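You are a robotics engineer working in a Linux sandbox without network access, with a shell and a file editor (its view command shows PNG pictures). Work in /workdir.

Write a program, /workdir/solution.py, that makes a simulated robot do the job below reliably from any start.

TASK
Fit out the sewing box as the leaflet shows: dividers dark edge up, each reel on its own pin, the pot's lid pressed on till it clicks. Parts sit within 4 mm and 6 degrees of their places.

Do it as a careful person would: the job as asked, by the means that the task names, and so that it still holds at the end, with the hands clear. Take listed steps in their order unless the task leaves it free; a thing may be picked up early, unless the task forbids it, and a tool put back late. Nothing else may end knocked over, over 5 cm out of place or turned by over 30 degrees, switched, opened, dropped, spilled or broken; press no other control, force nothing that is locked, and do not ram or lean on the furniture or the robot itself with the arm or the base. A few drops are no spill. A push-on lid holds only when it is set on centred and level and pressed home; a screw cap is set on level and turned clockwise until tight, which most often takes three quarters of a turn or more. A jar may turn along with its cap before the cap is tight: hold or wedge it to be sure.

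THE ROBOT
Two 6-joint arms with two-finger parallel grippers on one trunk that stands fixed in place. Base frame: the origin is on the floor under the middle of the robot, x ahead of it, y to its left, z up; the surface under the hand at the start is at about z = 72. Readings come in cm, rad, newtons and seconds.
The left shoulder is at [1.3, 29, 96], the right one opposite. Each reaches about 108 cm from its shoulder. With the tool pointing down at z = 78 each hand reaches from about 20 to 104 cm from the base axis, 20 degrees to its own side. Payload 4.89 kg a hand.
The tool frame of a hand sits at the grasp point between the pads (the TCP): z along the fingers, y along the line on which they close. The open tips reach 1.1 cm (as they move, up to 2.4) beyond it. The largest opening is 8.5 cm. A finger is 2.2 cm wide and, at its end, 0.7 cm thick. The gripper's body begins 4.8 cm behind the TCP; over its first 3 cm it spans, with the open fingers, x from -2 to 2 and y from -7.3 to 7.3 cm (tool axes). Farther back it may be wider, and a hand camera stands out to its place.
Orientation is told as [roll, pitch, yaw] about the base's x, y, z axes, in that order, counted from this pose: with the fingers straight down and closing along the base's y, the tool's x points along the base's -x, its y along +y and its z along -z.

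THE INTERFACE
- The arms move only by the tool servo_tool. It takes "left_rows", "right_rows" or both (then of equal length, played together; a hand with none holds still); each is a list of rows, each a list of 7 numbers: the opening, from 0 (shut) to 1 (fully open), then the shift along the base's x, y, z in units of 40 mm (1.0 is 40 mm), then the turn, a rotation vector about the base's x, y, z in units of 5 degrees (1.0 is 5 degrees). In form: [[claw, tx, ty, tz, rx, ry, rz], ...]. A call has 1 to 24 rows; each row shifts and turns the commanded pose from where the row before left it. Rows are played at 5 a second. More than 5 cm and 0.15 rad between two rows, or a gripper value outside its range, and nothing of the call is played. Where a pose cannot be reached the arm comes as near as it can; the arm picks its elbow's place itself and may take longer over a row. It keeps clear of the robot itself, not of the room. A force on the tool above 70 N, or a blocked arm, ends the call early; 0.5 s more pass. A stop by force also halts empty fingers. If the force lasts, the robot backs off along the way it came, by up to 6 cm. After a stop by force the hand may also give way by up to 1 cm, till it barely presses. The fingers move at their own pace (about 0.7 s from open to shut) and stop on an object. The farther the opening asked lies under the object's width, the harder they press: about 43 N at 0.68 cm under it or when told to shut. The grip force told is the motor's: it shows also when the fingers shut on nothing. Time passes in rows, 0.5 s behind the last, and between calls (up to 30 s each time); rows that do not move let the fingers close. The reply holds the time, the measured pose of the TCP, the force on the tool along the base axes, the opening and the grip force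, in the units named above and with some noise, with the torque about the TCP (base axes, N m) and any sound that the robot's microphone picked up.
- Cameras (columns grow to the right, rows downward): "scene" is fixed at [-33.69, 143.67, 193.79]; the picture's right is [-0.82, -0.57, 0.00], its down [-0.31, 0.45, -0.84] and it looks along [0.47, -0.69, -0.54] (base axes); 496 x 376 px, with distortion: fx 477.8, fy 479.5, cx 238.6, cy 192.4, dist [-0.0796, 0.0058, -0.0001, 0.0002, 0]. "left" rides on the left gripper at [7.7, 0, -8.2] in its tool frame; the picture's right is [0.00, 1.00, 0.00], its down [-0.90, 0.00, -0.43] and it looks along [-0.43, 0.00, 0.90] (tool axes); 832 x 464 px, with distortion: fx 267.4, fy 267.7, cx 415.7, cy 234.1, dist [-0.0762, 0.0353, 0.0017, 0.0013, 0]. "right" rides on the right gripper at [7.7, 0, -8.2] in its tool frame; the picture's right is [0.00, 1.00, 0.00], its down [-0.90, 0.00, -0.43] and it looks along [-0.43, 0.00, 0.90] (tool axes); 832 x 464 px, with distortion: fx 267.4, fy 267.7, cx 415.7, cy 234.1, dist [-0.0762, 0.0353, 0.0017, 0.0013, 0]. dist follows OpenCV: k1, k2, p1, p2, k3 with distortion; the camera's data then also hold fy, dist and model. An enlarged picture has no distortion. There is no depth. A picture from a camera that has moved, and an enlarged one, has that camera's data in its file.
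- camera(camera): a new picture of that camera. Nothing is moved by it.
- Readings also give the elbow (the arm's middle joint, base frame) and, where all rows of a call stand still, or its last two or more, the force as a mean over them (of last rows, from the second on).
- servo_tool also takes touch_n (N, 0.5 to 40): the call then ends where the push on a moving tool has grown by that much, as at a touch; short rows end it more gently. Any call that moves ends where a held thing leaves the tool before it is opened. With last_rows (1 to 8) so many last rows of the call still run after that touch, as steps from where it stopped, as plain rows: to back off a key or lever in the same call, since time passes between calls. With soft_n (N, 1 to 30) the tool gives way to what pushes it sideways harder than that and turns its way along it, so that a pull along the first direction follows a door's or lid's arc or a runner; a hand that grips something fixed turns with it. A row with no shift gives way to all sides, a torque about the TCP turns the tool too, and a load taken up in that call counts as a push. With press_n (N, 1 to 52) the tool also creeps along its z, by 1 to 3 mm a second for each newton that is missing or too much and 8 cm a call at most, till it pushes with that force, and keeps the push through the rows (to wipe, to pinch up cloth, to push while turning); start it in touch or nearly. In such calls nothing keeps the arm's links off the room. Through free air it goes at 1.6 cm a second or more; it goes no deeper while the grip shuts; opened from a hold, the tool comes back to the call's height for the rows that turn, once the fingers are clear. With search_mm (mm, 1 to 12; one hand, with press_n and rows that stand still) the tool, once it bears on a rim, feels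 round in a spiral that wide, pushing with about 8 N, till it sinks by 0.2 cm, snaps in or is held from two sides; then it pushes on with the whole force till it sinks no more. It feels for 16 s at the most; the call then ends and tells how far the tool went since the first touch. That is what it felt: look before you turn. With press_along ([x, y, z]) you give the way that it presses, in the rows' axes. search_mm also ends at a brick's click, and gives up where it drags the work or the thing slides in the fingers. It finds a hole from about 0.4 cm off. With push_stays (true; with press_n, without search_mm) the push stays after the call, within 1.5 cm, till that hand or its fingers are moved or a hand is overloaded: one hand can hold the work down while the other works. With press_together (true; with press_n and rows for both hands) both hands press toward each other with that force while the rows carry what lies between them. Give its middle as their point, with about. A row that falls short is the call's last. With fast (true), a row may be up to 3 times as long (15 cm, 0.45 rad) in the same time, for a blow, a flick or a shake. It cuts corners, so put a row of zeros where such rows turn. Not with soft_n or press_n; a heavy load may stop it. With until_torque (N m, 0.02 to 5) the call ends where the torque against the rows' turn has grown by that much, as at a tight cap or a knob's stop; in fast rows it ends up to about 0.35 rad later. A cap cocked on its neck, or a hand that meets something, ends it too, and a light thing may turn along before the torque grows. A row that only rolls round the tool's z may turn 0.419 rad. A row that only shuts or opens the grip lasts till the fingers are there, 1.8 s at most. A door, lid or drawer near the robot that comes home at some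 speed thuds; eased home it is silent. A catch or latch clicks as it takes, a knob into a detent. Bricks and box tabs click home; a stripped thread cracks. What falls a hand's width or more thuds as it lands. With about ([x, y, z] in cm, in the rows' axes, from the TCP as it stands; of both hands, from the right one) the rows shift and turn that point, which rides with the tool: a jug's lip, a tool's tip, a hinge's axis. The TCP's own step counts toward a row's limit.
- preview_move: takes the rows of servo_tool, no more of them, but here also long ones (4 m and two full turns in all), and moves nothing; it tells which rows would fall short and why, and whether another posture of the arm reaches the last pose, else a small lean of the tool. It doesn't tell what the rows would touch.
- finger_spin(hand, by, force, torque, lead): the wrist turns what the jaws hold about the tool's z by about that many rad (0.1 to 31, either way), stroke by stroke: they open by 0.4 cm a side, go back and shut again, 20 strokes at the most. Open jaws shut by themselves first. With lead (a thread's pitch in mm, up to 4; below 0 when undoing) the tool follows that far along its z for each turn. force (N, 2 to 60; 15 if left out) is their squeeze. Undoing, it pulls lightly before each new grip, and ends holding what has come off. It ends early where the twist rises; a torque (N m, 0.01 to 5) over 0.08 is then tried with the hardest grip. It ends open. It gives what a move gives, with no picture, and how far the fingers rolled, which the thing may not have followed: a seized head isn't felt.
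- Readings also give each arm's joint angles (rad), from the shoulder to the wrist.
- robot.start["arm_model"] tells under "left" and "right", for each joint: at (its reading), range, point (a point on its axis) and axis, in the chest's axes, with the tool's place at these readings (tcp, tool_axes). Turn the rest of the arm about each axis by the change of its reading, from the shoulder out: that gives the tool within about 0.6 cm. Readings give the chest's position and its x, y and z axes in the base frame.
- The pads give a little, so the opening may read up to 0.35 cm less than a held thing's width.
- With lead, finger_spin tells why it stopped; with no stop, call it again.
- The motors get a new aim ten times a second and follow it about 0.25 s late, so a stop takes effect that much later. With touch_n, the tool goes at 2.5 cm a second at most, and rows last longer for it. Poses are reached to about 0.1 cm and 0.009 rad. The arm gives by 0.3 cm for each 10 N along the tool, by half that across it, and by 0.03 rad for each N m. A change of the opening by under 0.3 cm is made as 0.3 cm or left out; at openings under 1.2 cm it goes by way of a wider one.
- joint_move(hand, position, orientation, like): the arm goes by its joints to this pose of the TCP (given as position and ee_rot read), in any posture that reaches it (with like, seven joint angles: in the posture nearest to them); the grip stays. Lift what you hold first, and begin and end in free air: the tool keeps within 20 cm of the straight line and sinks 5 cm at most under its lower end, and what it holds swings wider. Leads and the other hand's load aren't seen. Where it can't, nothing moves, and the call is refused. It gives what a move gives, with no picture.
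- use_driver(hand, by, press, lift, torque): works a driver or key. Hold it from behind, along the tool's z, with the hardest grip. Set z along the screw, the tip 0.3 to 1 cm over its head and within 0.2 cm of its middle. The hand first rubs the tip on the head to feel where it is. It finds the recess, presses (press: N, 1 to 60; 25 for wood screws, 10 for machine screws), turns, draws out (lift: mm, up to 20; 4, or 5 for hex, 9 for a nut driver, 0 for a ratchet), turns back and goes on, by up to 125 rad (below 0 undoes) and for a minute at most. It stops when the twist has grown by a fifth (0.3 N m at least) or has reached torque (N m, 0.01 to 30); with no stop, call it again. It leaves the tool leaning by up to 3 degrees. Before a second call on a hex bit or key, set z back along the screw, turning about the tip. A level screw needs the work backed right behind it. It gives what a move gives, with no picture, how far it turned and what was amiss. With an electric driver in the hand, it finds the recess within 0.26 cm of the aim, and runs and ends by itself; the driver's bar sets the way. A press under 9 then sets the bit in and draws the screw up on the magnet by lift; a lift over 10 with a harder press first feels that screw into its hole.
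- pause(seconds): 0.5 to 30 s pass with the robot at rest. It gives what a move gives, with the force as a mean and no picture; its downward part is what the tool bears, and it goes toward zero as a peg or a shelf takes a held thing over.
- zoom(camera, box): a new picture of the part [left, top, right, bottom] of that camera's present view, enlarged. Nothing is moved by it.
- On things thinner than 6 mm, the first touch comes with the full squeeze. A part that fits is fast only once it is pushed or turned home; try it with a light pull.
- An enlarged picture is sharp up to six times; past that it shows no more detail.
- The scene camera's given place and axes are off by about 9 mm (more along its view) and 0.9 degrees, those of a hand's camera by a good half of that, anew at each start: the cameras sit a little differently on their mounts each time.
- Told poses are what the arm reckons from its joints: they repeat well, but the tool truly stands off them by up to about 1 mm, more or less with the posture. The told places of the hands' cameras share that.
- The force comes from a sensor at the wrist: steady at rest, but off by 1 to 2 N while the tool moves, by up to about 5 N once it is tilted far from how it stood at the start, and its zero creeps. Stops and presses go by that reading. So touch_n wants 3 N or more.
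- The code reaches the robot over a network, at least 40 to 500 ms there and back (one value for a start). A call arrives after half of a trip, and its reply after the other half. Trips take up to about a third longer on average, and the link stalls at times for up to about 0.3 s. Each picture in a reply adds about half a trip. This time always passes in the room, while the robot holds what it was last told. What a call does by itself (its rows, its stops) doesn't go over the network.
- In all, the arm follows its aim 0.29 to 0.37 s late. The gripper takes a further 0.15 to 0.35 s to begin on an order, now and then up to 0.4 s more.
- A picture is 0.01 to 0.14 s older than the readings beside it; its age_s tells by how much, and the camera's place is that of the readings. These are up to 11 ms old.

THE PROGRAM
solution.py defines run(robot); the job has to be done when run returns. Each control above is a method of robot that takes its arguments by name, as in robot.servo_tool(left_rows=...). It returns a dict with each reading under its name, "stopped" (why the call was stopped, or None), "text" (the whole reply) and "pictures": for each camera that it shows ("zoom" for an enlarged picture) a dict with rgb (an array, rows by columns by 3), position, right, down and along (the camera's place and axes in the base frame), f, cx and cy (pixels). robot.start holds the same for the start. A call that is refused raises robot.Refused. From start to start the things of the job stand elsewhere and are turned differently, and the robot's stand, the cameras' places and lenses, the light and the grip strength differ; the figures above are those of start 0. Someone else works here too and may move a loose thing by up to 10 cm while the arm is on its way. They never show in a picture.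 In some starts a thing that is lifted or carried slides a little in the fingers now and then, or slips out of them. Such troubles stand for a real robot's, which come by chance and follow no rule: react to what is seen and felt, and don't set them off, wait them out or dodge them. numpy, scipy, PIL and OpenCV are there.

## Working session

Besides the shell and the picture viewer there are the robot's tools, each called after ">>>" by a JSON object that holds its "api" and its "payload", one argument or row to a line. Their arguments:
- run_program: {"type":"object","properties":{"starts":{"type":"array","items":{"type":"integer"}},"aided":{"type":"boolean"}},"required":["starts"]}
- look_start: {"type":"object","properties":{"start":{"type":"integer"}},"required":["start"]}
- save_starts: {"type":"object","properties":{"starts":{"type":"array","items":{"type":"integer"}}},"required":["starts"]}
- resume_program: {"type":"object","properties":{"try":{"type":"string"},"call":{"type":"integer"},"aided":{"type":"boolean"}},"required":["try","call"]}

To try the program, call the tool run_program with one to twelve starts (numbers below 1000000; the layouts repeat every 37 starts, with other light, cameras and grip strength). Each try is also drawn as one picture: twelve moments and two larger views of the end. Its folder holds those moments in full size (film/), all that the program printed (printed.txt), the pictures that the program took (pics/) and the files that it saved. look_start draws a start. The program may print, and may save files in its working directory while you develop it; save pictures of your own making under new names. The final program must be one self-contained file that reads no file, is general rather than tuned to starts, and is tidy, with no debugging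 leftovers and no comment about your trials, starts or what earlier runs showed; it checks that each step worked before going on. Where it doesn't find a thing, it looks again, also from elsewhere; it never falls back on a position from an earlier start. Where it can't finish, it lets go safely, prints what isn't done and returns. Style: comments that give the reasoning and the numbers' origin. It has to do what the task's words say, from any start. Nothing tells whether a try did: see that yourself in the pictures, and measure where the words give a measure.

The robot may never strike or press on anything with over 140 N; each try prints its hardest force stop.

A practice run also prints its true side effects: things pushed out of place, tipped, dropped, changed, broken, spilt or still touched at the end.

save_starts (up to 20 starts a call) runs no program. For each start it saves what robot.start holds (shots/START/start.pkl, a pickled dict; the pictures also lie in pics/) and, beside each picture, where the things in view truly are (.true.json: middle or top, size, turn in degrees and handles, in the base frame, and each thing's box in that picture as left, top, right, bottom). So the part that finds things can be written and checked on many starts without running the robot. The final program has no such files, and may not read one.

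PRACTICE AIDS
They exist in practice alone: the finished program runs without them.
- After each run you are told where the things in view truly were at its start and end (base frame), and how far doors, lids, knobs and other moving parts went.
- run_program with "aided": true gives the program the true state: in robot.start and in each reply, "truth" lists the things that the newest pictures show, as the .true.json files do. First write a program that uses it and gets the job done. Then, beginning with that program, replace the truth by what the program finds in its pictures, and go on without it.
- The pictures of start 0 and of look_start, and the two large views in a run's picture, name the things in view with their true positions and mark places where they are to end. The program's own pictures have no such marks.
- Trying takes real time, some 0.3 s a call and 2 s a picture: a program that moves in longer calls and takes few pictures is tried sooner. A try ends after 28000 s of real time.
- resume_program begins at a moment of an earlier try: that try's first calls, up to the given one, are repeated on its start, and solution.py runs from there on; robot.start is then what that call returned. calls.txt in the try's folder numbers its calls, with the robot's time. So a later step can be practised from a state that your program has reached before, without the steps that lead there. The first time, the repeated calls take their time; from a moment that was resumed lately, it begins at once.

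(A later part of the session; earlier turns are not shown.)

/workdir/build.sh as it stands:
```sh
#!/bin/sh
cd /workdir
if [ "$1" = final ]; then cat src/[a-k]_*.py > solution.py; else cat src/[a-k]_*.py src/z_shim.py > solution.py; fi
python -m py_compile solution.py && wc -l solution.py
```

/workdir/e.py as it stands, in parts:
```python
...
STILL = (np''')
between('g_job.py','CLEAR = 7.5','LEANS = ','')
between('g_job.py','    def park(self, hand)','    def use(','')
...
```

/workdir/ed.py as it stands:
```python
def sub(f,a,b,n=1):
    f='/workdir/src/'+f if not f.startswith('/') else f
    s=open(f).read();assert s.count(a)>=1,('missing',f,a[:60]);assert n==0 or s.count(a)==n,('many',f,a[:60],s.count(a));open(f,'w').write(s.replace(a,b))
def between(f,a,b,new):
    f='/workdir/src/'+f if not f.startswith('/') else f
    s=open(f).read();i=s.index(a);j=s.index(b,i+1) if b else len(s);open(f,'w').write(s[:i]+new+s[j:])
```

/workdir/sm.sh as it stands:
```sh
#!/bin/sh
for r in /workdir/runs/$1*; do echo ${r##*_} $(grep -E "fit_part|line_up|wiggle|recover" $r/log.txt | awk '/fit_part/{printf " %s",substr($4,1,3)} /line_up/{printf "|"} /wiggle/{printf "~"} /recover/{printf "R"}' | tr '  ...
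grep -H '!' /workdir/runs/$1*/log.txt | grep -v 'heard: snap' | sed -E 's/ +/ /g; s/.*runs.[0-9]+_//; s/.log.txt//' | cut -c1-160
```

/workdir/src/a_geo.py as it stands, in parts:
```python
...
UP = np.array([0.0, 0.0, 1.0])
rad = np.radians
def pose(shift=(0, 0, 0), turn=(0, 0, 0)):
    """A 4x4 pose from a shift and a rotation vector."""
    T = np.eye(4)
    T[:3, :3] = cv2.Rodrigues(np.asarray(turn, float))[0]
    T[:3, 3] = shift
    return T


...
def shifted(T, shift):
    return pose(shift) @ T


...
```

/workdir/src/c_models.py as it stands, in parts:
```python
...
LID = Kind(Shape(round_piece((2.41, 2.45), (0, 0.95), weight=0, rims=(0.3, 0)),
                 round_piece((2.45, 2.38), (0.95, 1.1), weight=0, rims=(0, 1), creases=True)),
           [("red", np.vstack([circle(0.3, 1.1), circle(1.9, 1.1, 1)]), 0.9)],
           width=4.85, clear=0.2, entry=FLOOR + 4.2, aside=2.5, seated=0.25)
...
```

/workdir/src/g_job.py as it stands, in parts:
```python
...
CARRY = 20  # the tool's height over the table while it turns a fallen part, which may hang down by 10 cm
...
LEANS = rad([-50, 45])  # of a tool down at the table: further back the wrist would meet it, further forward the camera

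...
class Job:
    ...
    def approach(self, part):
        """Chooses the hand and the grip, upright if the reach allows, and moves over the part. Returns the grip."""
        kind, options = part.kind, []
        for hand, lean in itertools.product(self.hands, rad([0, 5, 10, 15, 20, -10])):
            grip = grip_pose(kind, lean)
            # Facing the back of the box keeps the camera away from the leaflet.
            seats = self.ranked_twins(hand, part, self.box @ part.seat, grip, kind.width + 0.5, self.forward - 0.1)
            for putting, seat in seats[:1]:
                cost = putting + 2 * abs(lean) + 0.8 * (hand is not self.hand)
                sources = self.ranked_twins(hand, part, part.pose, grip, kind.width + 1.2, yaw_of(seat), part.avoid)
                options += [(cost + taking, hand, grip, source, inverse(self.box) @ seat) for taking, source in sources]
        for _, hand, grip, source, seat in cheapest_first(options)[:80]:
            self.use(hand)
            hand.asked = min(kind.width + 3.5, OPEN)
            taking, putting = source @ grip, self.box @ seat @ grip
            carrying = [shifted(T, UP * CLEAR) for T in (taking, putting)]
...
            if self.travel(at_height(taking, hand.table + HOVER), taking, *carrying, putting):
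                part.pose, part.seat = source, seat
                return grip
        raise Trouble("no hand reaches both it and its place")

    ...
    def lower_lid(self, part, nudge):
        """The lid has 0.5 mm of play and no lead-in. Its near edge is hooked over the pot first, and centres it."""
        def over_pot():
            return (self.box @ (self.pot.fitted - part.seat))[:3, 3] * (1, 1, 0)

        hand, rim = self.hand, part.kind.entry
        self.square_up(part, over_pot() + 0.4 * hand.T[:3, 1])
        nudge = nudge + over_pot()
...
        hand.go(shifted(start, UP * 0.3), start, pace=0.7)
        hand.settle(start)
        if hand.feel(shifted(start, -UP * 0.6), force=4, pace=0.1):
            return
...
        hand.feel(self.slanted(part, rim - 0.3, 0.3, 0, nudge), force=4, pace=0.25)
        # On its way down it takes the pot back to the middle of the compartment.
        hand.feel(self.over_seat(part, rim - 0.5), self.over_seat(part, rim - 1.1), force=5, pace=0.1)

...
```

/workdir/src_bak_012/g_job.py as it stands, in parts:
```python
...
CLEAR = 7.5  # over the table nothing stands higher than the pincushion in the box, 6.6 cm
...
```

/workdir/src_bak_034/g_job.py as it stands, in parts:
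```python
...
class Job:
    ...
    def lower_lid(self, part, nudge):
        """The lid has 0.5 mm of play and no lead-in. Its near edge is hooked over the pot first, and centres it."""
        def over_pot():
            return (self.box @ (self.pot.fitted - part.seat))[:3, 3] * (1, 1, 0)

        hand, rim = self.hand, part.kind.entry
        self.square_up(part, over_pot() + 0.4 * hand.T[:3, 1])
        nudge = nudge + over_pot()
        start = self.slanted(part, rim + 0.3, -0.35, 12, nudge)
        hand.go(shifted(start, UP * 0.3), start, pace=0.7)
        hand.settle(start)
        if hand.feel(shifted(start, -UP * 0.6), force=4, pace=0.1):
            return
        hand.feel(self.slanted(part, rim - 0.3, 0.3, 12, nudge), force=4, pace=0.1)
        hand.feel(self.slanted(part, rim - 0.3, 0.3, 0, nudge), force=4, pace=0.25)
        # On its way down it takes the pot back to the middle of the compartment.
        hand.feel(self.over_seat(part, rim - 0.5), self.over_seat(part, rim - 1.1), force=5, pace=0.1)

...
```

```bash
cd /workdir && python - <<'E'
from ed import *
G='g_job.py'
sub(G,'''LEANS = rad(''','''LID_SLANT = 12  # degrees; this lifts its far edge by 1 cm while the near one is hooked over the pot
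LEANS = rad(''')
sub(G,'''            carrying = [shifted(T, UP * CLEAR) for T in (taking, putting)]
''','''            carrying = [shifted(T, UP * CLEAR) for T in (taking, putting)]
            if kind is LID:
                # Slanting it swings the wrist back toward the body. The 1.5 cm allow for a slide in the fingers.
                carrying.append(self.box @ seat @ pose((-1.5, 0, 1.5), (0, -rad(LID_SLANT), 0)) @ grip)
''')
sub(G,'rim + 0.3, -0.35, 12, nudge','rim + 0.3, -0.35, LID_SLANT, nudge')
sub(G,'rim - 0.3, 0.3, 12, nudge','rim - 0.3, 0.3, LID_SLANT, nudge')
E
./build.sh; diff -r src src_bak_034
```

```text
1918 solution.py
diff -r src/g_job.py src_bak_034/g_job.py
7d6
< LID_SLANT = 12  # degrees; this lifts its far edge by 1 cm while the near one is hooked over the pot
358,360d356
<             if kind is LID:
<                 # Slanting it swings the wrist back toward the body. The 1.5 cm allow for a slide in the fingers.
<                 carrying.append(self.box @ seat @ pose((-1.5, 0, 1.5), (0, -rad(LID_SLANT), 0)) @ grip)
518c514
<         start = self.slanted(part, rim + 0.3, -0.35, LID_SLANT, nudge)
---
>         start = self.slanted(part, rim + 0.3, -0.35, 12, nudge)
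523c519
<         hand.feel(self.slanted(part, rim - 0.3, 0.3, LID_SLANT, nudge), force=4, pace=0.1)
---
>         hand.feel(self.slanted(part, rim - 0.3, 0.3, 12, nudge), force=4, pace=0.1)
```

>>> {"api": "run_program", "payload": {
  "starts": [73,36,14917,3702,18655,29877]
}}

```text
start 73: the program ran to its end; ended at 735 s after 411 calls; force stops 0; side effects: none; picture: runs/037_start73/film.png
truly, at the start (base frame, cm): sewing box middle [41.0, 54.6, 74.7], turned -47.0 degrees; long divider middle [21.4, 73.0, 73.9], turned -45.0 degrees; short divider middle [18.3, 69.9, 73.9], turned -45.0 degrees; long divider middle [27.6, 79.3, 73.9], turned -45.0 degrees; short divider middle [24.5, 76.2, 73.9], turned -45.0 degrees; red cotton reel middle [68.2, 39.2, 74.7], turned -45.0 degrees; orange cotton reel middle [55.3, 43.0, 74.7], turned -45.0 degrees; yellow cotton reel middle [72.3, 35.1, 74.7], turned -45.0 degrees; green cotton reel middle [59.9, 47.6, 74.7], turned -45.0 degrees; blue cotton reel middle [59.4, 38.9, 74.7], turned -45.0 degrees; purple cotton reel middle [64.0, 43.5, 74.7], turned -45.0 degrees; pincushion block middle [51.7, 36.8, 75.3], turned -45.0 degrees; button pot middle [58.1, 30.5, 74.6], turned -45.0 degrees; brass thimble middle [62.7, 25.5, 73.6], turned -45.0 degrees; button pot lid middle [65.8, 32.2, 73.1], turned -45.0 degrees; divider tray middle [23.0, 74.6, 72.8], turned -45.0 degrees
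truly, at the end (base frame, cm): sewing box middle [40.8, 54.8, 74.7], turned -47.0 degrees; long divider middle [38.8, 53.0, 74.4], turned -47.0 degrees; short divider middle [43.1, 52.2, 74.4], turned 43.0 degrees; long divider middle [42.7, 56.6, 74.4], turned -47.0 degrees; short divider middle [38.4, 57.3, 74.4], turned 43.0 degrees; red cotton reel middle [40.1, 63.6, 75.2], turned -35.0 degrees; orange cotton reel middle [44.8, 58.5, 75.2], turned -45.0 degrees; yellow cotton reel middle [49.6, 53.3, 75.2], turned -45.0 degrees; green cotton reel middle [36.1, 59.9, 75.2], turned -47.0 degrees; blue cotton reel middle [40.8, 54.7, 75.2], turned -45.0 degrees; purple cotton reel middle [45.6, 49.6, 75.2], turned -45.0 degrees; pincushion block middle [32.1, 56.3, 75.8], turned -47.0 degrees; button pot middle [36.8, 51.1, 75.1], turned -43.0 degrees; brass thimble middle [41.5, 45.9, 76.5], turned -45.0 degrees; button pot lid middle [36.8, 51.1, 76.9], turned -46.0 degrees; muddy handkerchief middle [58.7, -30.7, 76.1], its own corners [[61.5, -16.6, 76.1], [45.0, -27.5, 76.1], [55.8, -44.1, 76.1], [72.3, -33.3, 76.1]], 100% lying open
green reel: it is no longer where it was
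The sewing box is fitted out.

start 36: the program ran to its end; ended at 879 s after 460 calls; force stops 0; side effects: none; picture: runs/037_start36/film.png
truly, at the start (base frame, cm): sewing box middle [41.0, 54.6, 74.7], turned -47.0 degrees; long divider middle [21.4, 73.0, 73.9], turned -45.0 degrees; short divider middle [18.3, 69.9, 73.9], turned -45.0 degrees; long divider middle [27.6, 79.3, 73.9], turned -45.0 degrees; short divider middle [24.5, 76.2, 73.9], turned -45.0 degrees; red cotton reel middle [68.2, 39.2, 74.7], turned -45.0 degrees; orange cotton reel middle [55.3, 43.0, 74.7], turned -45.0 degrees; yellow cotton reel middle [72.3, 35.1, 74.7], turned -45.0 degrees; green cotton reel middle [59.9, 47.6, 74.7], turned -45.0 degrees; blue cotton reel middle [59.4, 38.9, 74.7], turned -45.0 degrees; purple cotton reel middle [64.0, 43.5, 74.7], turned -45.0 degrees; pincushion block middle [51.7, 36.8, 75.3], turned -45.0 degrees; button pot middle [58.1, 30.5, 74.6], turned -45.0 degrees; brass thimble middle [62.7, 25.5, 73.6], turned -45.0 degrees; button pot lid middle [65.8, 32.2, 73.1], turned -45.0 degrees; divider tray middle [23.0, 74.6, 72.8], turned -45.0 degrees
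truly, at the end (base frame, cm): sewing box middle [40.8, 54.7, 74.7], turned -47.0 degrees; long divider middle [38.8, 52.9, 74.4], turned -47.0 degrees; short divider middle [43.1, 52.1, 74.4], turned 43.0 degrees; long divider middle [42.8, 56.5, 74.4], turned -47.0 degrees; short divider middle [38.4, 57.2, 74.4], turned 43.0 degrees; red cotton reel middle [40.0, 63.5, 75.2], turned -44.0 degrees; orange cotton reel middle [44.8, 58.4, 75.2], turned -45.0 degrees; yellow cotton reel middle [49.6, 53.2, 75.2], turned -45.0 degrees; green cotton reel middle [36.1, 59.9, 75.2], turned -45.0 degrees; blue cotton reel middle [40.8, 54.7, 75.2], turned -45.0 degrees; purple cotton reel middle [45.6, 49.6, 75.2], turned -45.0 degrees; pincushion block middle [32.1, 56.3, 75.8], turned -47.0 degrees; button pot middle [36.9, 51.2, 75.1], turned -44.0 degrees; brass thimble middle [41.5, 45.9, 76.5], turned -45.0 degrees; button pot lid middle [36.9, 51.2, 76.9], turned -46.0 degrees; muddy handkerchief middle [58.7, -30.7, 76.1], its own corners [[61.5, -16.6, 76.1], [45.0, -27.5, 76.1], [55.8, -44.1, 76.1], [72.3, -33.3, 76.1]], 100% lying open
front long divider: it did not come down on the rim
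The sewing box is fitted out.

start 14917: the program ran to its end; ended at 682 s after 421 calls; force stops 0; side effects: none; picture: runs/037_start14917/film.png
truly, at the start (base frame, cm): sewing box middle [41.3, 56.0, 74.7], turned -49.0 degrees; long divider middle [21.4, 73.0, 73.9], turned -45.0 degrees; short divider middle [18.3, 69.9, 73.9], turned -45.0 degrees; long divider middle [27.6, 79.3, 73.9], turned -45.0 degrees; short divider middle [24.5, 76.2, 73.9], turned -45.0 degrees; red cotton reel middle [68.2, 39.2, 74.7], turned -45.0 degrees; orange cotton reel middle [55.3, 43.0, 74.7], turned -45.0 degrees; yellow cotton reel middle [72.3, 35.1, 74.7], turned -45.0 degrees; green cotton reel middle [59.9, 47.6, 74.7], turned -45.0 degrees; blue cotton reel middle [59.4, 38.9, 74.7], turned -45.0 degrees; purple cotton reel middle [64.0, 43.5, 74.7], turned -45.0 degrees; pincushion block middle [51.7, 36.8, 75.3], turned -45.0 degrees; button pot middle [58.1, 30.5, 74.6], turned -45.0 degrees; brass thimble middle [62.7, 25.5, 73.6], turned -45.0 degrees; button pot lid middle [65.8, 32.2, 73.1], turned -45.0 degrees; divider tray middle [23.0, 74.6, 72.8], turned -45.0 degrees
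truly, at the end (base frame, cm): sewing box middle [41.3, 56.1, 74.7], turned -49.0 degrees; long divider middle [43.2, 57.9, 74.4], turned -49.0 degrees; short divider middle [43.6, 53.4, 74.4], turned 41.0 degrees; long divider middle [39.2, 54.3, 74.4], turned -49.0 degrees; short divider middle [38.9, 58.7, 74.4], turned 41.0 degrees; red cotton reel middle [40.7, 65.0, 75.2], turned -45.0 degrees; orange cotton reel middle [45.4, 59.7, 75.2], turned -45.0 degrees; yellow cotton reel middle [50.0, 54.4, 75.2], turned -45.0 degrees; green cotton reel middle [36.6, 61.4, 75.2], turned -45.0 degrees; blue cotton reel middle [41.3, 56.1, 75.2], turned -45.0 degrees; purple cotton reel middle [45.9, 50.8, 75.2], turned -45.0 degrees; pincushion block middle [32.6, 57.9, 75.8], turned -49.0 degrees; button pot middle [37.2, 52.7, 75.1], turned -44.0 degrees; brass thimble middle [41.8, 47.2, 76.5], turned -45.0 degrees; button pot lid middle [37.2, 52.7, 76.9], turned -47.0 degrees; muddy handkerchief middle [58.7, -30.7, 76.1], its own corners [[61.5, -16.6, 76.1], [45.0, -27.5, 76.1], [55.8, -44.1, 76.1], [72.3, -33.3, 76.1]], 100% lying open
The sewing box is fitted out.

start 3702: the program ran to its end; ended at 678 s after 393 calls; force stops 0; side effects: none; picture: runs/037_start3702/film.png
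truly, at the start (base frame, cm): sewing box middle [43.7, 51.9, 74.7], turned -45.0 degrees; long divider middle [25.0, 69.5, 73.9], turned -45.0 degrees; short divider middle [21.8, 66.4, 73.9], turned -45.0 degrees; long divider middle [31.2, 75.7, 73.9], turned -45.0 degrees; short divider middle [28.1, 72.6, 73.9], turned -45.0 degrees; red cotton reel middle [71.8, 35.7, 74.7], turned -45.0 degrees; orange cotton reel middle [58.8, 39.5, 74.7], turned -45.0 degrees; yellow cotton reel middle [75.9, 31.6, 74.7], turned -45.0 degrees; green cotton reel middle [63.4, 44.1, 74.7], turned -45.0 degrees; blue cotton reel middle [62.9, 35.4, 74.7], turned -45.0 degrees; purple cotton reel middle [67.5, 40.0, 74.7], turned -45.0 degrees; pincushion block middle [55.2, 33.3, 75.3], turned -45.0 degrees; button pot middle [61.6, 26.9, 74.6], turned -45.0 degrees; brass thimble middle [66.3, 22.0, 73.6], turned -45.0 degrees; button pot lid middle [69.3, 28.7, 73.1], turned -45.0 degrees; divider tray middle [26.5, 71.1, 72.8], turned -45.0 degrees
truly, at the end (base frame, cm): sewing box middle [43.6, 52.0, 74.7], turned -45.0 degrees; long divider middle [41.7, 50.2, 74.4], turned -45.0 degrees; short divider middle [46.0, 49.5, 74.4], turned 45.0 degrees; long divider middle [45.5, 53.9, 74.4], turned -45.0 degrees; short divider middle [41.1, 54.5, 74.4], turned 45.0 degrees; red cotton reel middle [42.6, 60.9, 75.2], turned -45.0 degrees; orange cotton reel middle [47.5, 55.9, 75.2], turned -45.0 degrees; yellow cotton reel middle [52.4, 50.9, 75.2], turned -45.0 degrees; green cotton reel middle [38.7, 57.0, 75.2], turned -46.0 degrees; blue cotton reel middle [43.7, 52.0, 75.2], turned -45.0 degrees; purple cotton reel middle [48.5, 47.0, 75.2], turned -44.0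 degrees; pincushion block middle [34.9, 53.3, 75.8], turned -45.0 degrees; button pot middle [39.8, 48.3, 75.1], turned -43.0 degrees; brass thimble middle [44.6, 43.2, 76.5], turned -45.0 degrees; button pot lid middle [39.8, 48.3, 76.9], turned -45.0 degrees; muddy handkerchief middle [62.2, -34.3, 76.1], its own corners [[65.0, -20.2, 76.1], [48.5, -31.0, 76.1], [59.3, -47.6, 76.1], [75.8, -36.8, 76.1]], 100% lying open
The sewing box is fitted out.

start 18655: the program ran to its end; ended at 672 s after 380 calls; force stops 0; side effects: none; picture: runs/037_start18655/film.png
truly, at the start (base frame, cm): sewing box middle [44.2, 50.6, 74.7], turned -45.0 degrees; long divider middle [25.0, 69.5, 73.9], turned -45.0 degrees; short divider middle [21.8, 66.4, 73.9], turned -45.0 degrees; long divider middle [31.2, 75.7, 73.9], turned -45.0 degrees; short divider middle [28.1, 72.6, 73.9], turned -45.0 degrees; red cotton reel middle [71.8, 35.7, 74.7], turned -45.0 degrees; orange cotton reel middle [58.8, 39.5, 74.7], turned -45.0 degrees; yellow cotton reel middle [75.9, 31.6, 74.7], turned -45.0 degrees; green cotton reel middle [63.4, 44.1, 74.7], turned -45.0 degrees; blue cotton reel middle [62.9, 35.4, 74.7], turned -45.0 degrees; purple cotton reel middle [67.5, 40.0, 74.7], turned -45.0 degrees; pincushion block middle [55.2, 33.3, 75.3], turned -45.0 degrees; button pot middle [61.6, 26.9, 74.6], turned -45.0 degrees; brass thimble middle [66.3, 22.0, 73.6], turned -45.0 degrees; button pot lid middle [69.3, 28.7, 73.1], turned -45.0 degrees; divider tray middle [26.5, 71.1, 72.8], turned -45.0 degrees
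truly, at the end (base frame, cm): sewing box middle [44.0, 50.6, 74.7], turned -45.0 degrees; long divider middle [42.1, 48.7, 74.4], turned -45.0 degrees; short divider middle [46.4, 48.1, 74.4], turned -135.0 degrees; long divider middle [45.9, 52.5, 74.4], turned -45.0 degrees; short divider middle [41.5, 53.0, 74.4], turned -135.0 degrees; red cotton reel middle [43.0, 59.4, 75.2], turned -45.0 degrees; orange cotton reel middle [47.9, 54.4, 75.2], turned -45.0 degrees; yellow cotton reel middle [52.8, 49.4, 75.2], turned -45.0 degrees; green cotton reel middle [39.1, 55.6, 75.2], turned -45.0 degrees; blue cotton reel middle [44.0, 50.6, 75.2], turned -45.0 degrees; purple cotton reel middle [49.0, 45.6, 75.2], turned -45.0 degrees; pincushion block middle [35.2, 51.6, 75.8], turned -45.0 degrees; button pot middle [40.2, 46.8, 75.1], turned -45.0 degrees; brass thimble middle [45.1, 41.7, 76.5], turned -56.0 degrees; button pot lid middle [40.2, 46.8, 76.9], turned -45.0 degrees; muddy handkerchief middle [62.2, -34.3, 76.1], its own corners [[65.0, -20.2, 76.1], [48.5, -31.0, 76.1], [59.3, -47.6, 76.1], [75.8, -36.8, 76.1]], 100% lying open
The sewing box is fitted out.

start 29877: the program ran to its end; ended at 671 s after 394 calls; force stops 0; side effects: none; picture: runs/037_start29877/film.png
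truly, at the start (base frame, cm): sewing box middle [50.6, -44.2, 74.7], turned -135.0 degrees; long divider middle [69.5, -25.0, 73.9], turned -135.0 degrees; short divider middle [66.4, -21.8, 73.9], turned -135.0 degrees; long divider middle [75.7, -31.2, 73.9], turned -135.0 degrees; short divider middle [72.6, -28.1, 73.9], turned -135.0 degrees; red cotton reel middle [35.7, -71.8, 74.7], turned -135.0 degrees; orange cotton reel middle [39.5, -58.8, 74.7], turned -135.0 degrees; yellow cotton reel middle [31.6, -75.9, 74.7], turned -135.0 degrees; green cotton reel middle [44.1, -63.4, 74.7], turned -135.0 degrees; blue cotton reel middle [35.4, -62.9, 74.7], turned -135.0 degrees; purple cotton reel middle [40.0, -67.5, 74.7], turned -135.0 degrees; pincushion block middle [33.3, -55.2, 75.3], turned -135.0 degrees; button pot middle [26.9, -61.6, 74.6], turned -135.0 degrees; brass thimble middle [22.0, -66.3, 73.6], turned -135.0 degrees; button pot lid middle [28.7, -69.3, 73.1], turned -135.0 degrees; divider tray middle [71.1, -26.5, 72.8], turned -135.0 degrees
truly, at the end (base frame, cm): sewing box middle [50.7, -44.1, 74.7], turned -135.0 degrees; long divider middle [48.8, -42.2, 74.4], turned -135.0 degrees; short divider middle [53.1, -41.6, 74.4], turned 135.0 degrees; long divider middle [52.6, -46.0, 74.4], turned -135.0 degrees; short divider middle [48.2, -46.6, 74.4], turned 135.0 degrees; red cotton reel middle [59.5, -42.9, 75.2], turned -135.0 degrees; orange cotton reel middle [54.5, -48.0, 75.2], turned -135.0 degrees; yellow cotton reel middle [49.6, -52.9, 75.2], turned -134.0 degrees; green cotton reel middle [55.6, -39.1, 75.2], turned -135.0 degrees; blue cotton reel middle [50.7, -44.2, 75.2], turned -135.0 degrees; purple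 cotton reel middle [45.8, -49.1, 75.2], turned -135.0 degrees; pincushion block middle [51.8, -35.4, 75.8], turned -135.0 degrees; button pot middle [46.9, -40.3, 75.1], turned -133.0 degrees; brass thimble middle [41.9, -45.3, 76.5], turned -135.0 degrees; button pot lid middle [46.9, -40.3, 76.9], turned -135.0 degrees; notions tray middle [32.9, -64.7, 72.8], turned -135.0 degrees
The sewing box is fitted out.
```

```bash
cd /workdir && ./build.sh final && cp solution.py final_038.py; ./sm.sh 037; for r in runs/037*; do grep " plan " $r/log.txt | tail -1 | sed -E 's/ +/ /g'; done; n=$(grep -n "did not come down" runs/037_start36/log.txt | cut -d: -f1); sed -n "$((n-26)),$((n+14))p" runs/037_start36/log.txt | sed -E 's/ +/ /g' | cut -c1-150
```

```text
1839 solution.py
start14917 lid||
start18655
start29877
start36 fro||R|
start3702
start73 greR|
start36: 181 c94 ! TROUBLE it did not come down on the rim
start36: 229 c115 ! left hand out of reach, approached as far as the arm can: row 20 (row 20: the arm would meet the robot's body; short by 0.4 cm and 0.017 rad
start73: 411 c227 ! TROUBLE it is no longer where it was
 593 c369 plan left [0.31 0. 2.48][180. -10. 180.]
 598 c339 plan left [-0. 0. 2.32][180. 0. 180.]
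 603 c355 plan right [-0. 0. 2.32][180. 0. 180.]
 806 c423 plan left [0.31 0. 2.48][180. -10. 180.]
 606 c351 plan left [-0. 0. 2.32][180. 0. 180.]
 663 c374 plan left [0.31 0. 2.48][180. -10. 180.]
 147 c78 fit part 0.92 [-0.01 0.01 -0. ][-0. -0. 0.]
 147 c78 fit part 0.92 [ 0.02 -0. -0. ][-0. -0. -0.]
 147 c78 track box 0.94 [-0.01 -0.02 0.02][ 0. -0.1 -0.1]
 147 c78 fit box 0.94 [ 0. -0. 0.01][ 0. -0. -0.]
 147 c78 held [-1.3 -0.06 3.51][-179.9 -0.2 -179.9] op 0.48 [-1.87 0.05 3.99][0. 0.1 0.1]
 150 c79 feel False {'pace': 0.3} op 0.48 [0.22 0. 3.48][ 0.1 -2.3 -0.5]
 152 c81 settle op 0.48 [0.13 0.04 3.46][ 0.1 -2.2 0.1]
 154 c82 feel False {'force': 4, 'pace': 0.1} op 0.48 [ 0.1 -0.03 2.88][-0.4 -2.1 0.1]
 159 c83 feel False {'force': 6, 'pace': 0.1} op 0.48 [-0.01 -0.06 1.73][ 0.1 -0.1 0.1]
 161 c84 feel True {'force': 8, 'pace': 0.1} op 0.48 [-0.01 -0.06 1.32][0.2 0.1 0.1]
 165 c86 feel True {'force': 8, 'pace': 0.1} op 0.52 [-0.07 -0.04 1.32][ 0.1 -0.1 0.1]
 169 c88 feel True {'force': 8, 'pace': 0.1} op 0.52 [-0.11 -0.03 1.33][ 0.2 -0.2 0.1]
 169 c88 line_up front long divider
 174 c90 feel False {'force': 5, 'pace': 0.4} op 0.52 [-1.63 0.04 4.36][-0. -0.1 0.1]
 174 c91 look 22 measure_held
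 174 c92 look 23 measure_held
 174 c92 fit part 0.81 [-0.02 0.01 0. ][0. 0. 0.1]
 174 c92 fit part 0.84 [-0.02 -0.01 0. ][0. 0.1 0.1]
 174 c92 fit part 0.96 [ 0.03 -0. 0. ][0. 0. 0.1]
 174 c92 track box 0.91 [-0. 0.03 -0.03][ 0. -0. 0.]
 174 c92 fit box 0.92 [ 0. 0. -0.][ 0. -0. 0.]
 174 c92 held [-1.23 -0.05 3.51][-179.9 -0.2 179.9] op 0.52 [-1.74 0.05 4.37][0. 0. 0.3]
 174 c92 lower_divider front long divider
 174 c92 square_up front long divider
 178 c93 feel False {'pace': 0.3} op 0.52 [-0. 0.96 3.29][-0. -0. -0.3]
 181 c94 feel False {'force': 10, 'pace': 0.12} op 0.52 [0.09 0.96 1.8 ][-0. -0. -0.3]
 181 c94 ! TROUBLE it did not come down on the rim
 181 c94 recover front long divider
 189 c96 settle op 0.48 [-26.81 0.94 7.03][0.1 0.1 2. ]
 196 c98 feel True {'pace': 0.3} op 0.48 [-26.82 0.99 -0.45][0.1 0.2 2. ]
 198 c99 jaws (1.03,) op 1.00 z 4.06
 200 c100 find_box
 205 c103 look 24 find_box
 205 c103 track box 0.91 [ 0.02 0.03 -0.02][ 0. -0. -0.1]
 205 c103 fit box 0.91 [ 0. 0. -0.][ 0. -0. -0.]
 205 c103 survey
 210 c106 look 25 survey
 212 c109 look 26 survey
 212 c109 locate thimble 0.44[28. 71.6 72. ] 0.43[28. 71.6 72. ] 0.42[25. 68.7 72. ] 0.41[25. 68.6 72. ]
 212 c109 locate left short divider 0.85[18.4 70. 72.6] 0.69[24.6 76.2 72.6] 0.69[24.6 76.2 72.6] 0.59[18.7 75.9 72.6]
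 212 c109 locate back long divider 0.69[21.7 72.9 72.6] 0.69[21.7 72.9 72.6] 0.46[20.1 68.3 72.6] 0.42[18.5 69.9 72.6]
```

```bash
cd /workdir && r=runs/037_start36; n=$(grep -n "fit_part front" $r/log.txt | cut -d: -f1); m=$(grep -n "fit_part left" $r/log.txt | cut -d: -f1); sed -n "${n},${m}p" $r/log.txt | grep -vE "fit box|track box|locate|fit part" | sed -E 's/ +/ /g' | cut -c1-130; ls $r/pics | grep png | sed -n '19,30p' | tr '\n' ' '; ls $r/film
```

```text
 115 c60 fit_part front long divider
 115 c60 take front long divider
 120 c62 plan left [-1.55 0. 3.53][180. 0. 180.]
 120 c63 look 16 recheck
 120 c63 track part 0.49 [ 0. -0.08 0.04][ 0. -0. -0.]
 123 c65 settle op 1.72 z 10.08
 127 c66 feel False {'force': 5, 'pace': 0.4} op 1.72 z 4.02
 127 c67 look 17 recheck
 127 c67 track part 0.39 [-0. -0.04 -0. ][-0. -0. -0.1]
 130 c68 jaws (-0.09999999999999998,) op 0.48 z 4.02
 132 c69 line_up front long divider
 138 c71 feel False {'force': 5, 'pace': 0.4} op 0.48 [-1.73 0.04 4.29][0.1 0.3 0.1]
 138 c72 look 18 measure_held
 138 c73 look 19 measure_held
 138 c73 held [-1.41 -0.07 3.5 ][-180. -0.2 -179.9] op 0.48 [-1.88 0.1 4.25][0.1 0.5 0. ]
 138 c73 lower_divider front long divider
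 138 c73 square_up front long divider
 142 c74 feel False {'pace': 0.3} op 0.48 [0.07 0.99 3.28][-0.1 -0.1 -0. ]
 145 c75 feel True {'force': 10, 'pace': 0.12} op 0.48 [0.08 1. 2.81][-0.1 -0. -0. ]
 147 c77 look 20 measure_held
 147 c78 look 21 measure_held
 147 c78 held [-1.3 -0.06 3.51][-179.9 -0.2 -179.9] op 0.48 [-1.87 0.05 3.99][0. 0.1 0.1]
 150 c79 feel False {'pace': 0.3} op 0.48 [0.22 0. 3.48][ 0.1 -2.3 -0.5]
 152 c81 settle op 0.48 [0.13 0.04 3.46][ 0.1 -2.2 0.1]
 154 c82 feel False {'force': 4, 'pace': 0.1} op 0.48 [ 0.1 -0.03 2.88][-0.4 -2.1 0.1]
 159 c83 feel False {'force': 6, 'pace': 0.1} op 0.48 [-0.01 -0.06 1.73][ 0.1 -0.1 0.1]
 161 c84 feel True {'force': 8, 'pace': 0.1} op 0.48 [-0.01 -0.06 1.32][0.2 0.1 0.1]
 165 c86 feel True {'force': 8, 'pace': 0.1} op 0.52 [-0.07 -0.04 1.32][ 0.1 -0.1 0.1]
 169 c88 feel True {'force': 8, 'pace': 0.1} op 0.52 [-0.11 -0.03 1.33][ 0.2 -0.2 0.1]
 169 c88 line_up front long divider
 174 c90 feel False {'force': 5, 'pace': 0.4} op 0.52 [-1.63 0.04 4.36][-0. -0.1 0.1]
 174 c91 look 22 measure_held
 174 c92 look 23 measure_held
 174 c92 held [-1.23 -0.05 3.51][-179.9 -0.2 179.9] op 0.52 [-1.74 0.05 4.37][0. 0. 0.3]
 174 c92 lower_divider front long divider
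 174 c92 square_up front long divider
 178 c93 feel False {'pace': 0.3} op 0.52 [-0. 0.96 3.29][-0. -0. -0.3]
 181 c94 feel False {'force': 10, 'pace': 0.12} op 0.52 [0.09 0.96 1.8 ][-0. -0. -0.3]
 181 c94 ! TROUBLE it did not come down on the rim
 181 c94 recover front long divider
 189 c96 settle op 0.48 [-26.81 0.94 7.03][0.1 0.1 2. ]
 196 c98 feel True {'pace': 0.3} op 0.48 [-26.82 0.99 -0.45][0.1 0.2 2. ]
 198 c99 jaws (1.03,) op 1.00 z 4.06
 200 c100 find_box
 205 c103 look 24 find_box
 205 c103 survey
 210 c106 look 25 survey
 212 c109 look 26 survey
 212 c109 salvage front long divider
 212 c109 find_fallen front long divider
 223 c112 look 27 look_round
 223 c113 preview left hand would fall short: row 5, 6 (row 5: the arm would meet the robot's body; short by 2.1 cm and 0.192 rad;
 229 c115 ! left hand out of reach, approached as far as the arm can: row 20 (row 20: the arm would meet the robot's body; short b
 229 c116 look 28 look_round
 237 c120 look 29 look_round
 237 c120 fallen ('[-26.49 -1.65 0.53][ -0.9 0.4 -178.4]', 'tilt 1 ')
 237 c120 take front long divider
 251 c122 plan left [-1.55 0. 3.53][180. 0. 180.]
 251 c123 look 30 recheck
 251 c123 track part 0.57 [-0.06 -0.09 0.03][-0. -0. 0.5]
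 254 c124 settle op 1.72 z 9.99
 258 c125 feel False {'force': 5, 'pace': 0.4} op 1.72 z 4.02
 258 c126 look 31 recheck
 258 c126 track part 0.50 [-0. -0.03 -0.01][-0. -0. -0.]
 260 c127 jaws (-0.09999999999999998,) op 0.48 z 4.01
 262 c128 line_up front long divider
 268 c130 feel False {'force': 5, 'pace': 0.4} op 0.48 [-1.74 0.02 4.28][ 0.2 0.1 -0.3]
 268 c131 look 32 measure_held
 268 c132 look 33 measure_held
 268 c132 held [-1.46 -0.06 3.46][-179.9 0.2 -179.9] op 0.48 [-1.82 0.11 4.25][ 0.2 0.4 -0.3]
 268 c132 lower_divider front long divider
 268 c132 square_up front long divider
 272 c133 feel False {'pace': 0.3} op 0.48 [0.1 0.99 3.28][-0.1 -0.2 0.1]
 274 c134 feel True {'force': 10, 'pace': 0.12} op 0.48 [0.02 1.04 2.83][-0.1 -0.1 0.1]
 276 c136 look 34 measure_held
 276 c137 look 35 measure_held
 276 c137 held [-1.57 -0.06 3.5 ][-179.8 0.1 -179.9] op 0.48 [-1.61 0.03 3.97][0. 0.1 0.2]
 280 c138 feel False {'pace': 0.3} op 0.48 [ 0.22 -0. 3.5 ][-0.2 -2. -0. ]
 281 c139 settle op 0.48 [ 0.09 -0.03 3.49][-0.4 -1.9 0.1]
 283 c140 feel False {'force': 4, 'pace': 0.1} op 0.48 [ 0.11 -0.06 2.88][ 0.2 -2.1 -0.5]
 285 c141 feel True {'force': 6, 'pace': 0.1} op 0.48 [-0.03 0.06 2.89][ 0.2 -2.3 0.1]
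 291 c143 feel True {'force': 6, 'pace': 0.1} op 0.48 [-0.16 -0.03 1.78][-0. 0.1 -0.2]
 294 c145 feel False {'force': 6, 'pace': 0.1} op 0.52 [-0.15 -0.02 1.74][ 0. 0.1 -0.2]
 298 c146 feel False {'force': 8, 'pace': 0.1} op 0.52 [-0.14 0. 0.53][-0.1 -0. -0.1]
 300 c147 feel True {'force': 9, 'pace': 0.15} op 0.52 [-0.15 -0.04 -0.07][ 0.1 0.5 -0.1]
 302 c148 jaws (1.07,) op 1.08 z 4.48
 304 c149 check_seats
 306 c150 jaws (8.52,) op 8.48 z 11.00
 306 c151 look 36 check_seats
 306 c151 fit_part left short divider
078_zoom.png 082_zoom.png 087_zoom.png 093_zoom.png 094_zoom.png 099_zoom.png 100_zoom.png 116_zoom.png 117_zoom.png 131_zoom.png 134_zoom.png 137_zoom.png 00_0s.png
01_34s.png
02_76s.png
03_98s.png
04_145s.png
05_205s.png
06_293s.png
07_408s.png
08_568s.png
09_666s.png
10_781s.png
11_879s.png
```

```bash
cd /workdir && ls runs/037_start36/pics | grep zoom.png | sed -n '19,24p' | tr '\n' ' '; python - <<'E'
import glob,cv2,numpy as np
f=sorted(glob.glob('runs/037_start36/pics/*_zoom.png'))
im=lambda k:cv2.resize(cv2.imread(f[k]),(700,390),interpolation=cv2.INTER_AREA)
cv2.imwrite('pics/div36.png',np.vstack([np.hstack([im(18),im(19)]),np.hstack([im(22),im(23)])]))
E
```

```text
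093_zoom.png 094_zoom.png 099_zoom.png 100_zoom.png 116_zoom.png 117_zoom.png 
```

View /workdir/pics/div36.png

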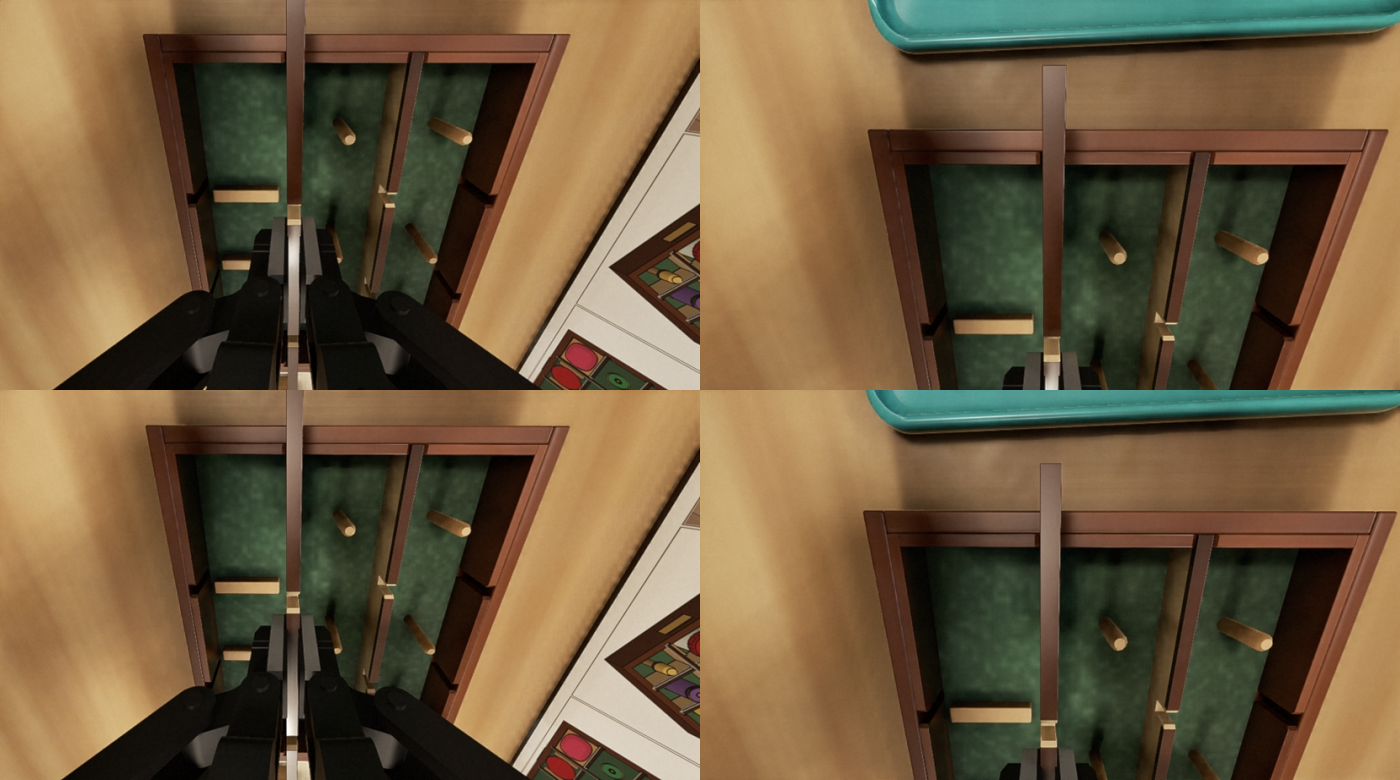

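```bash
cd /workdir && cmp solution.py final_038.py && grep -cE "DEV SHIM|DROP|pickle|truth|open\(" solution.py
```

```text
0
```

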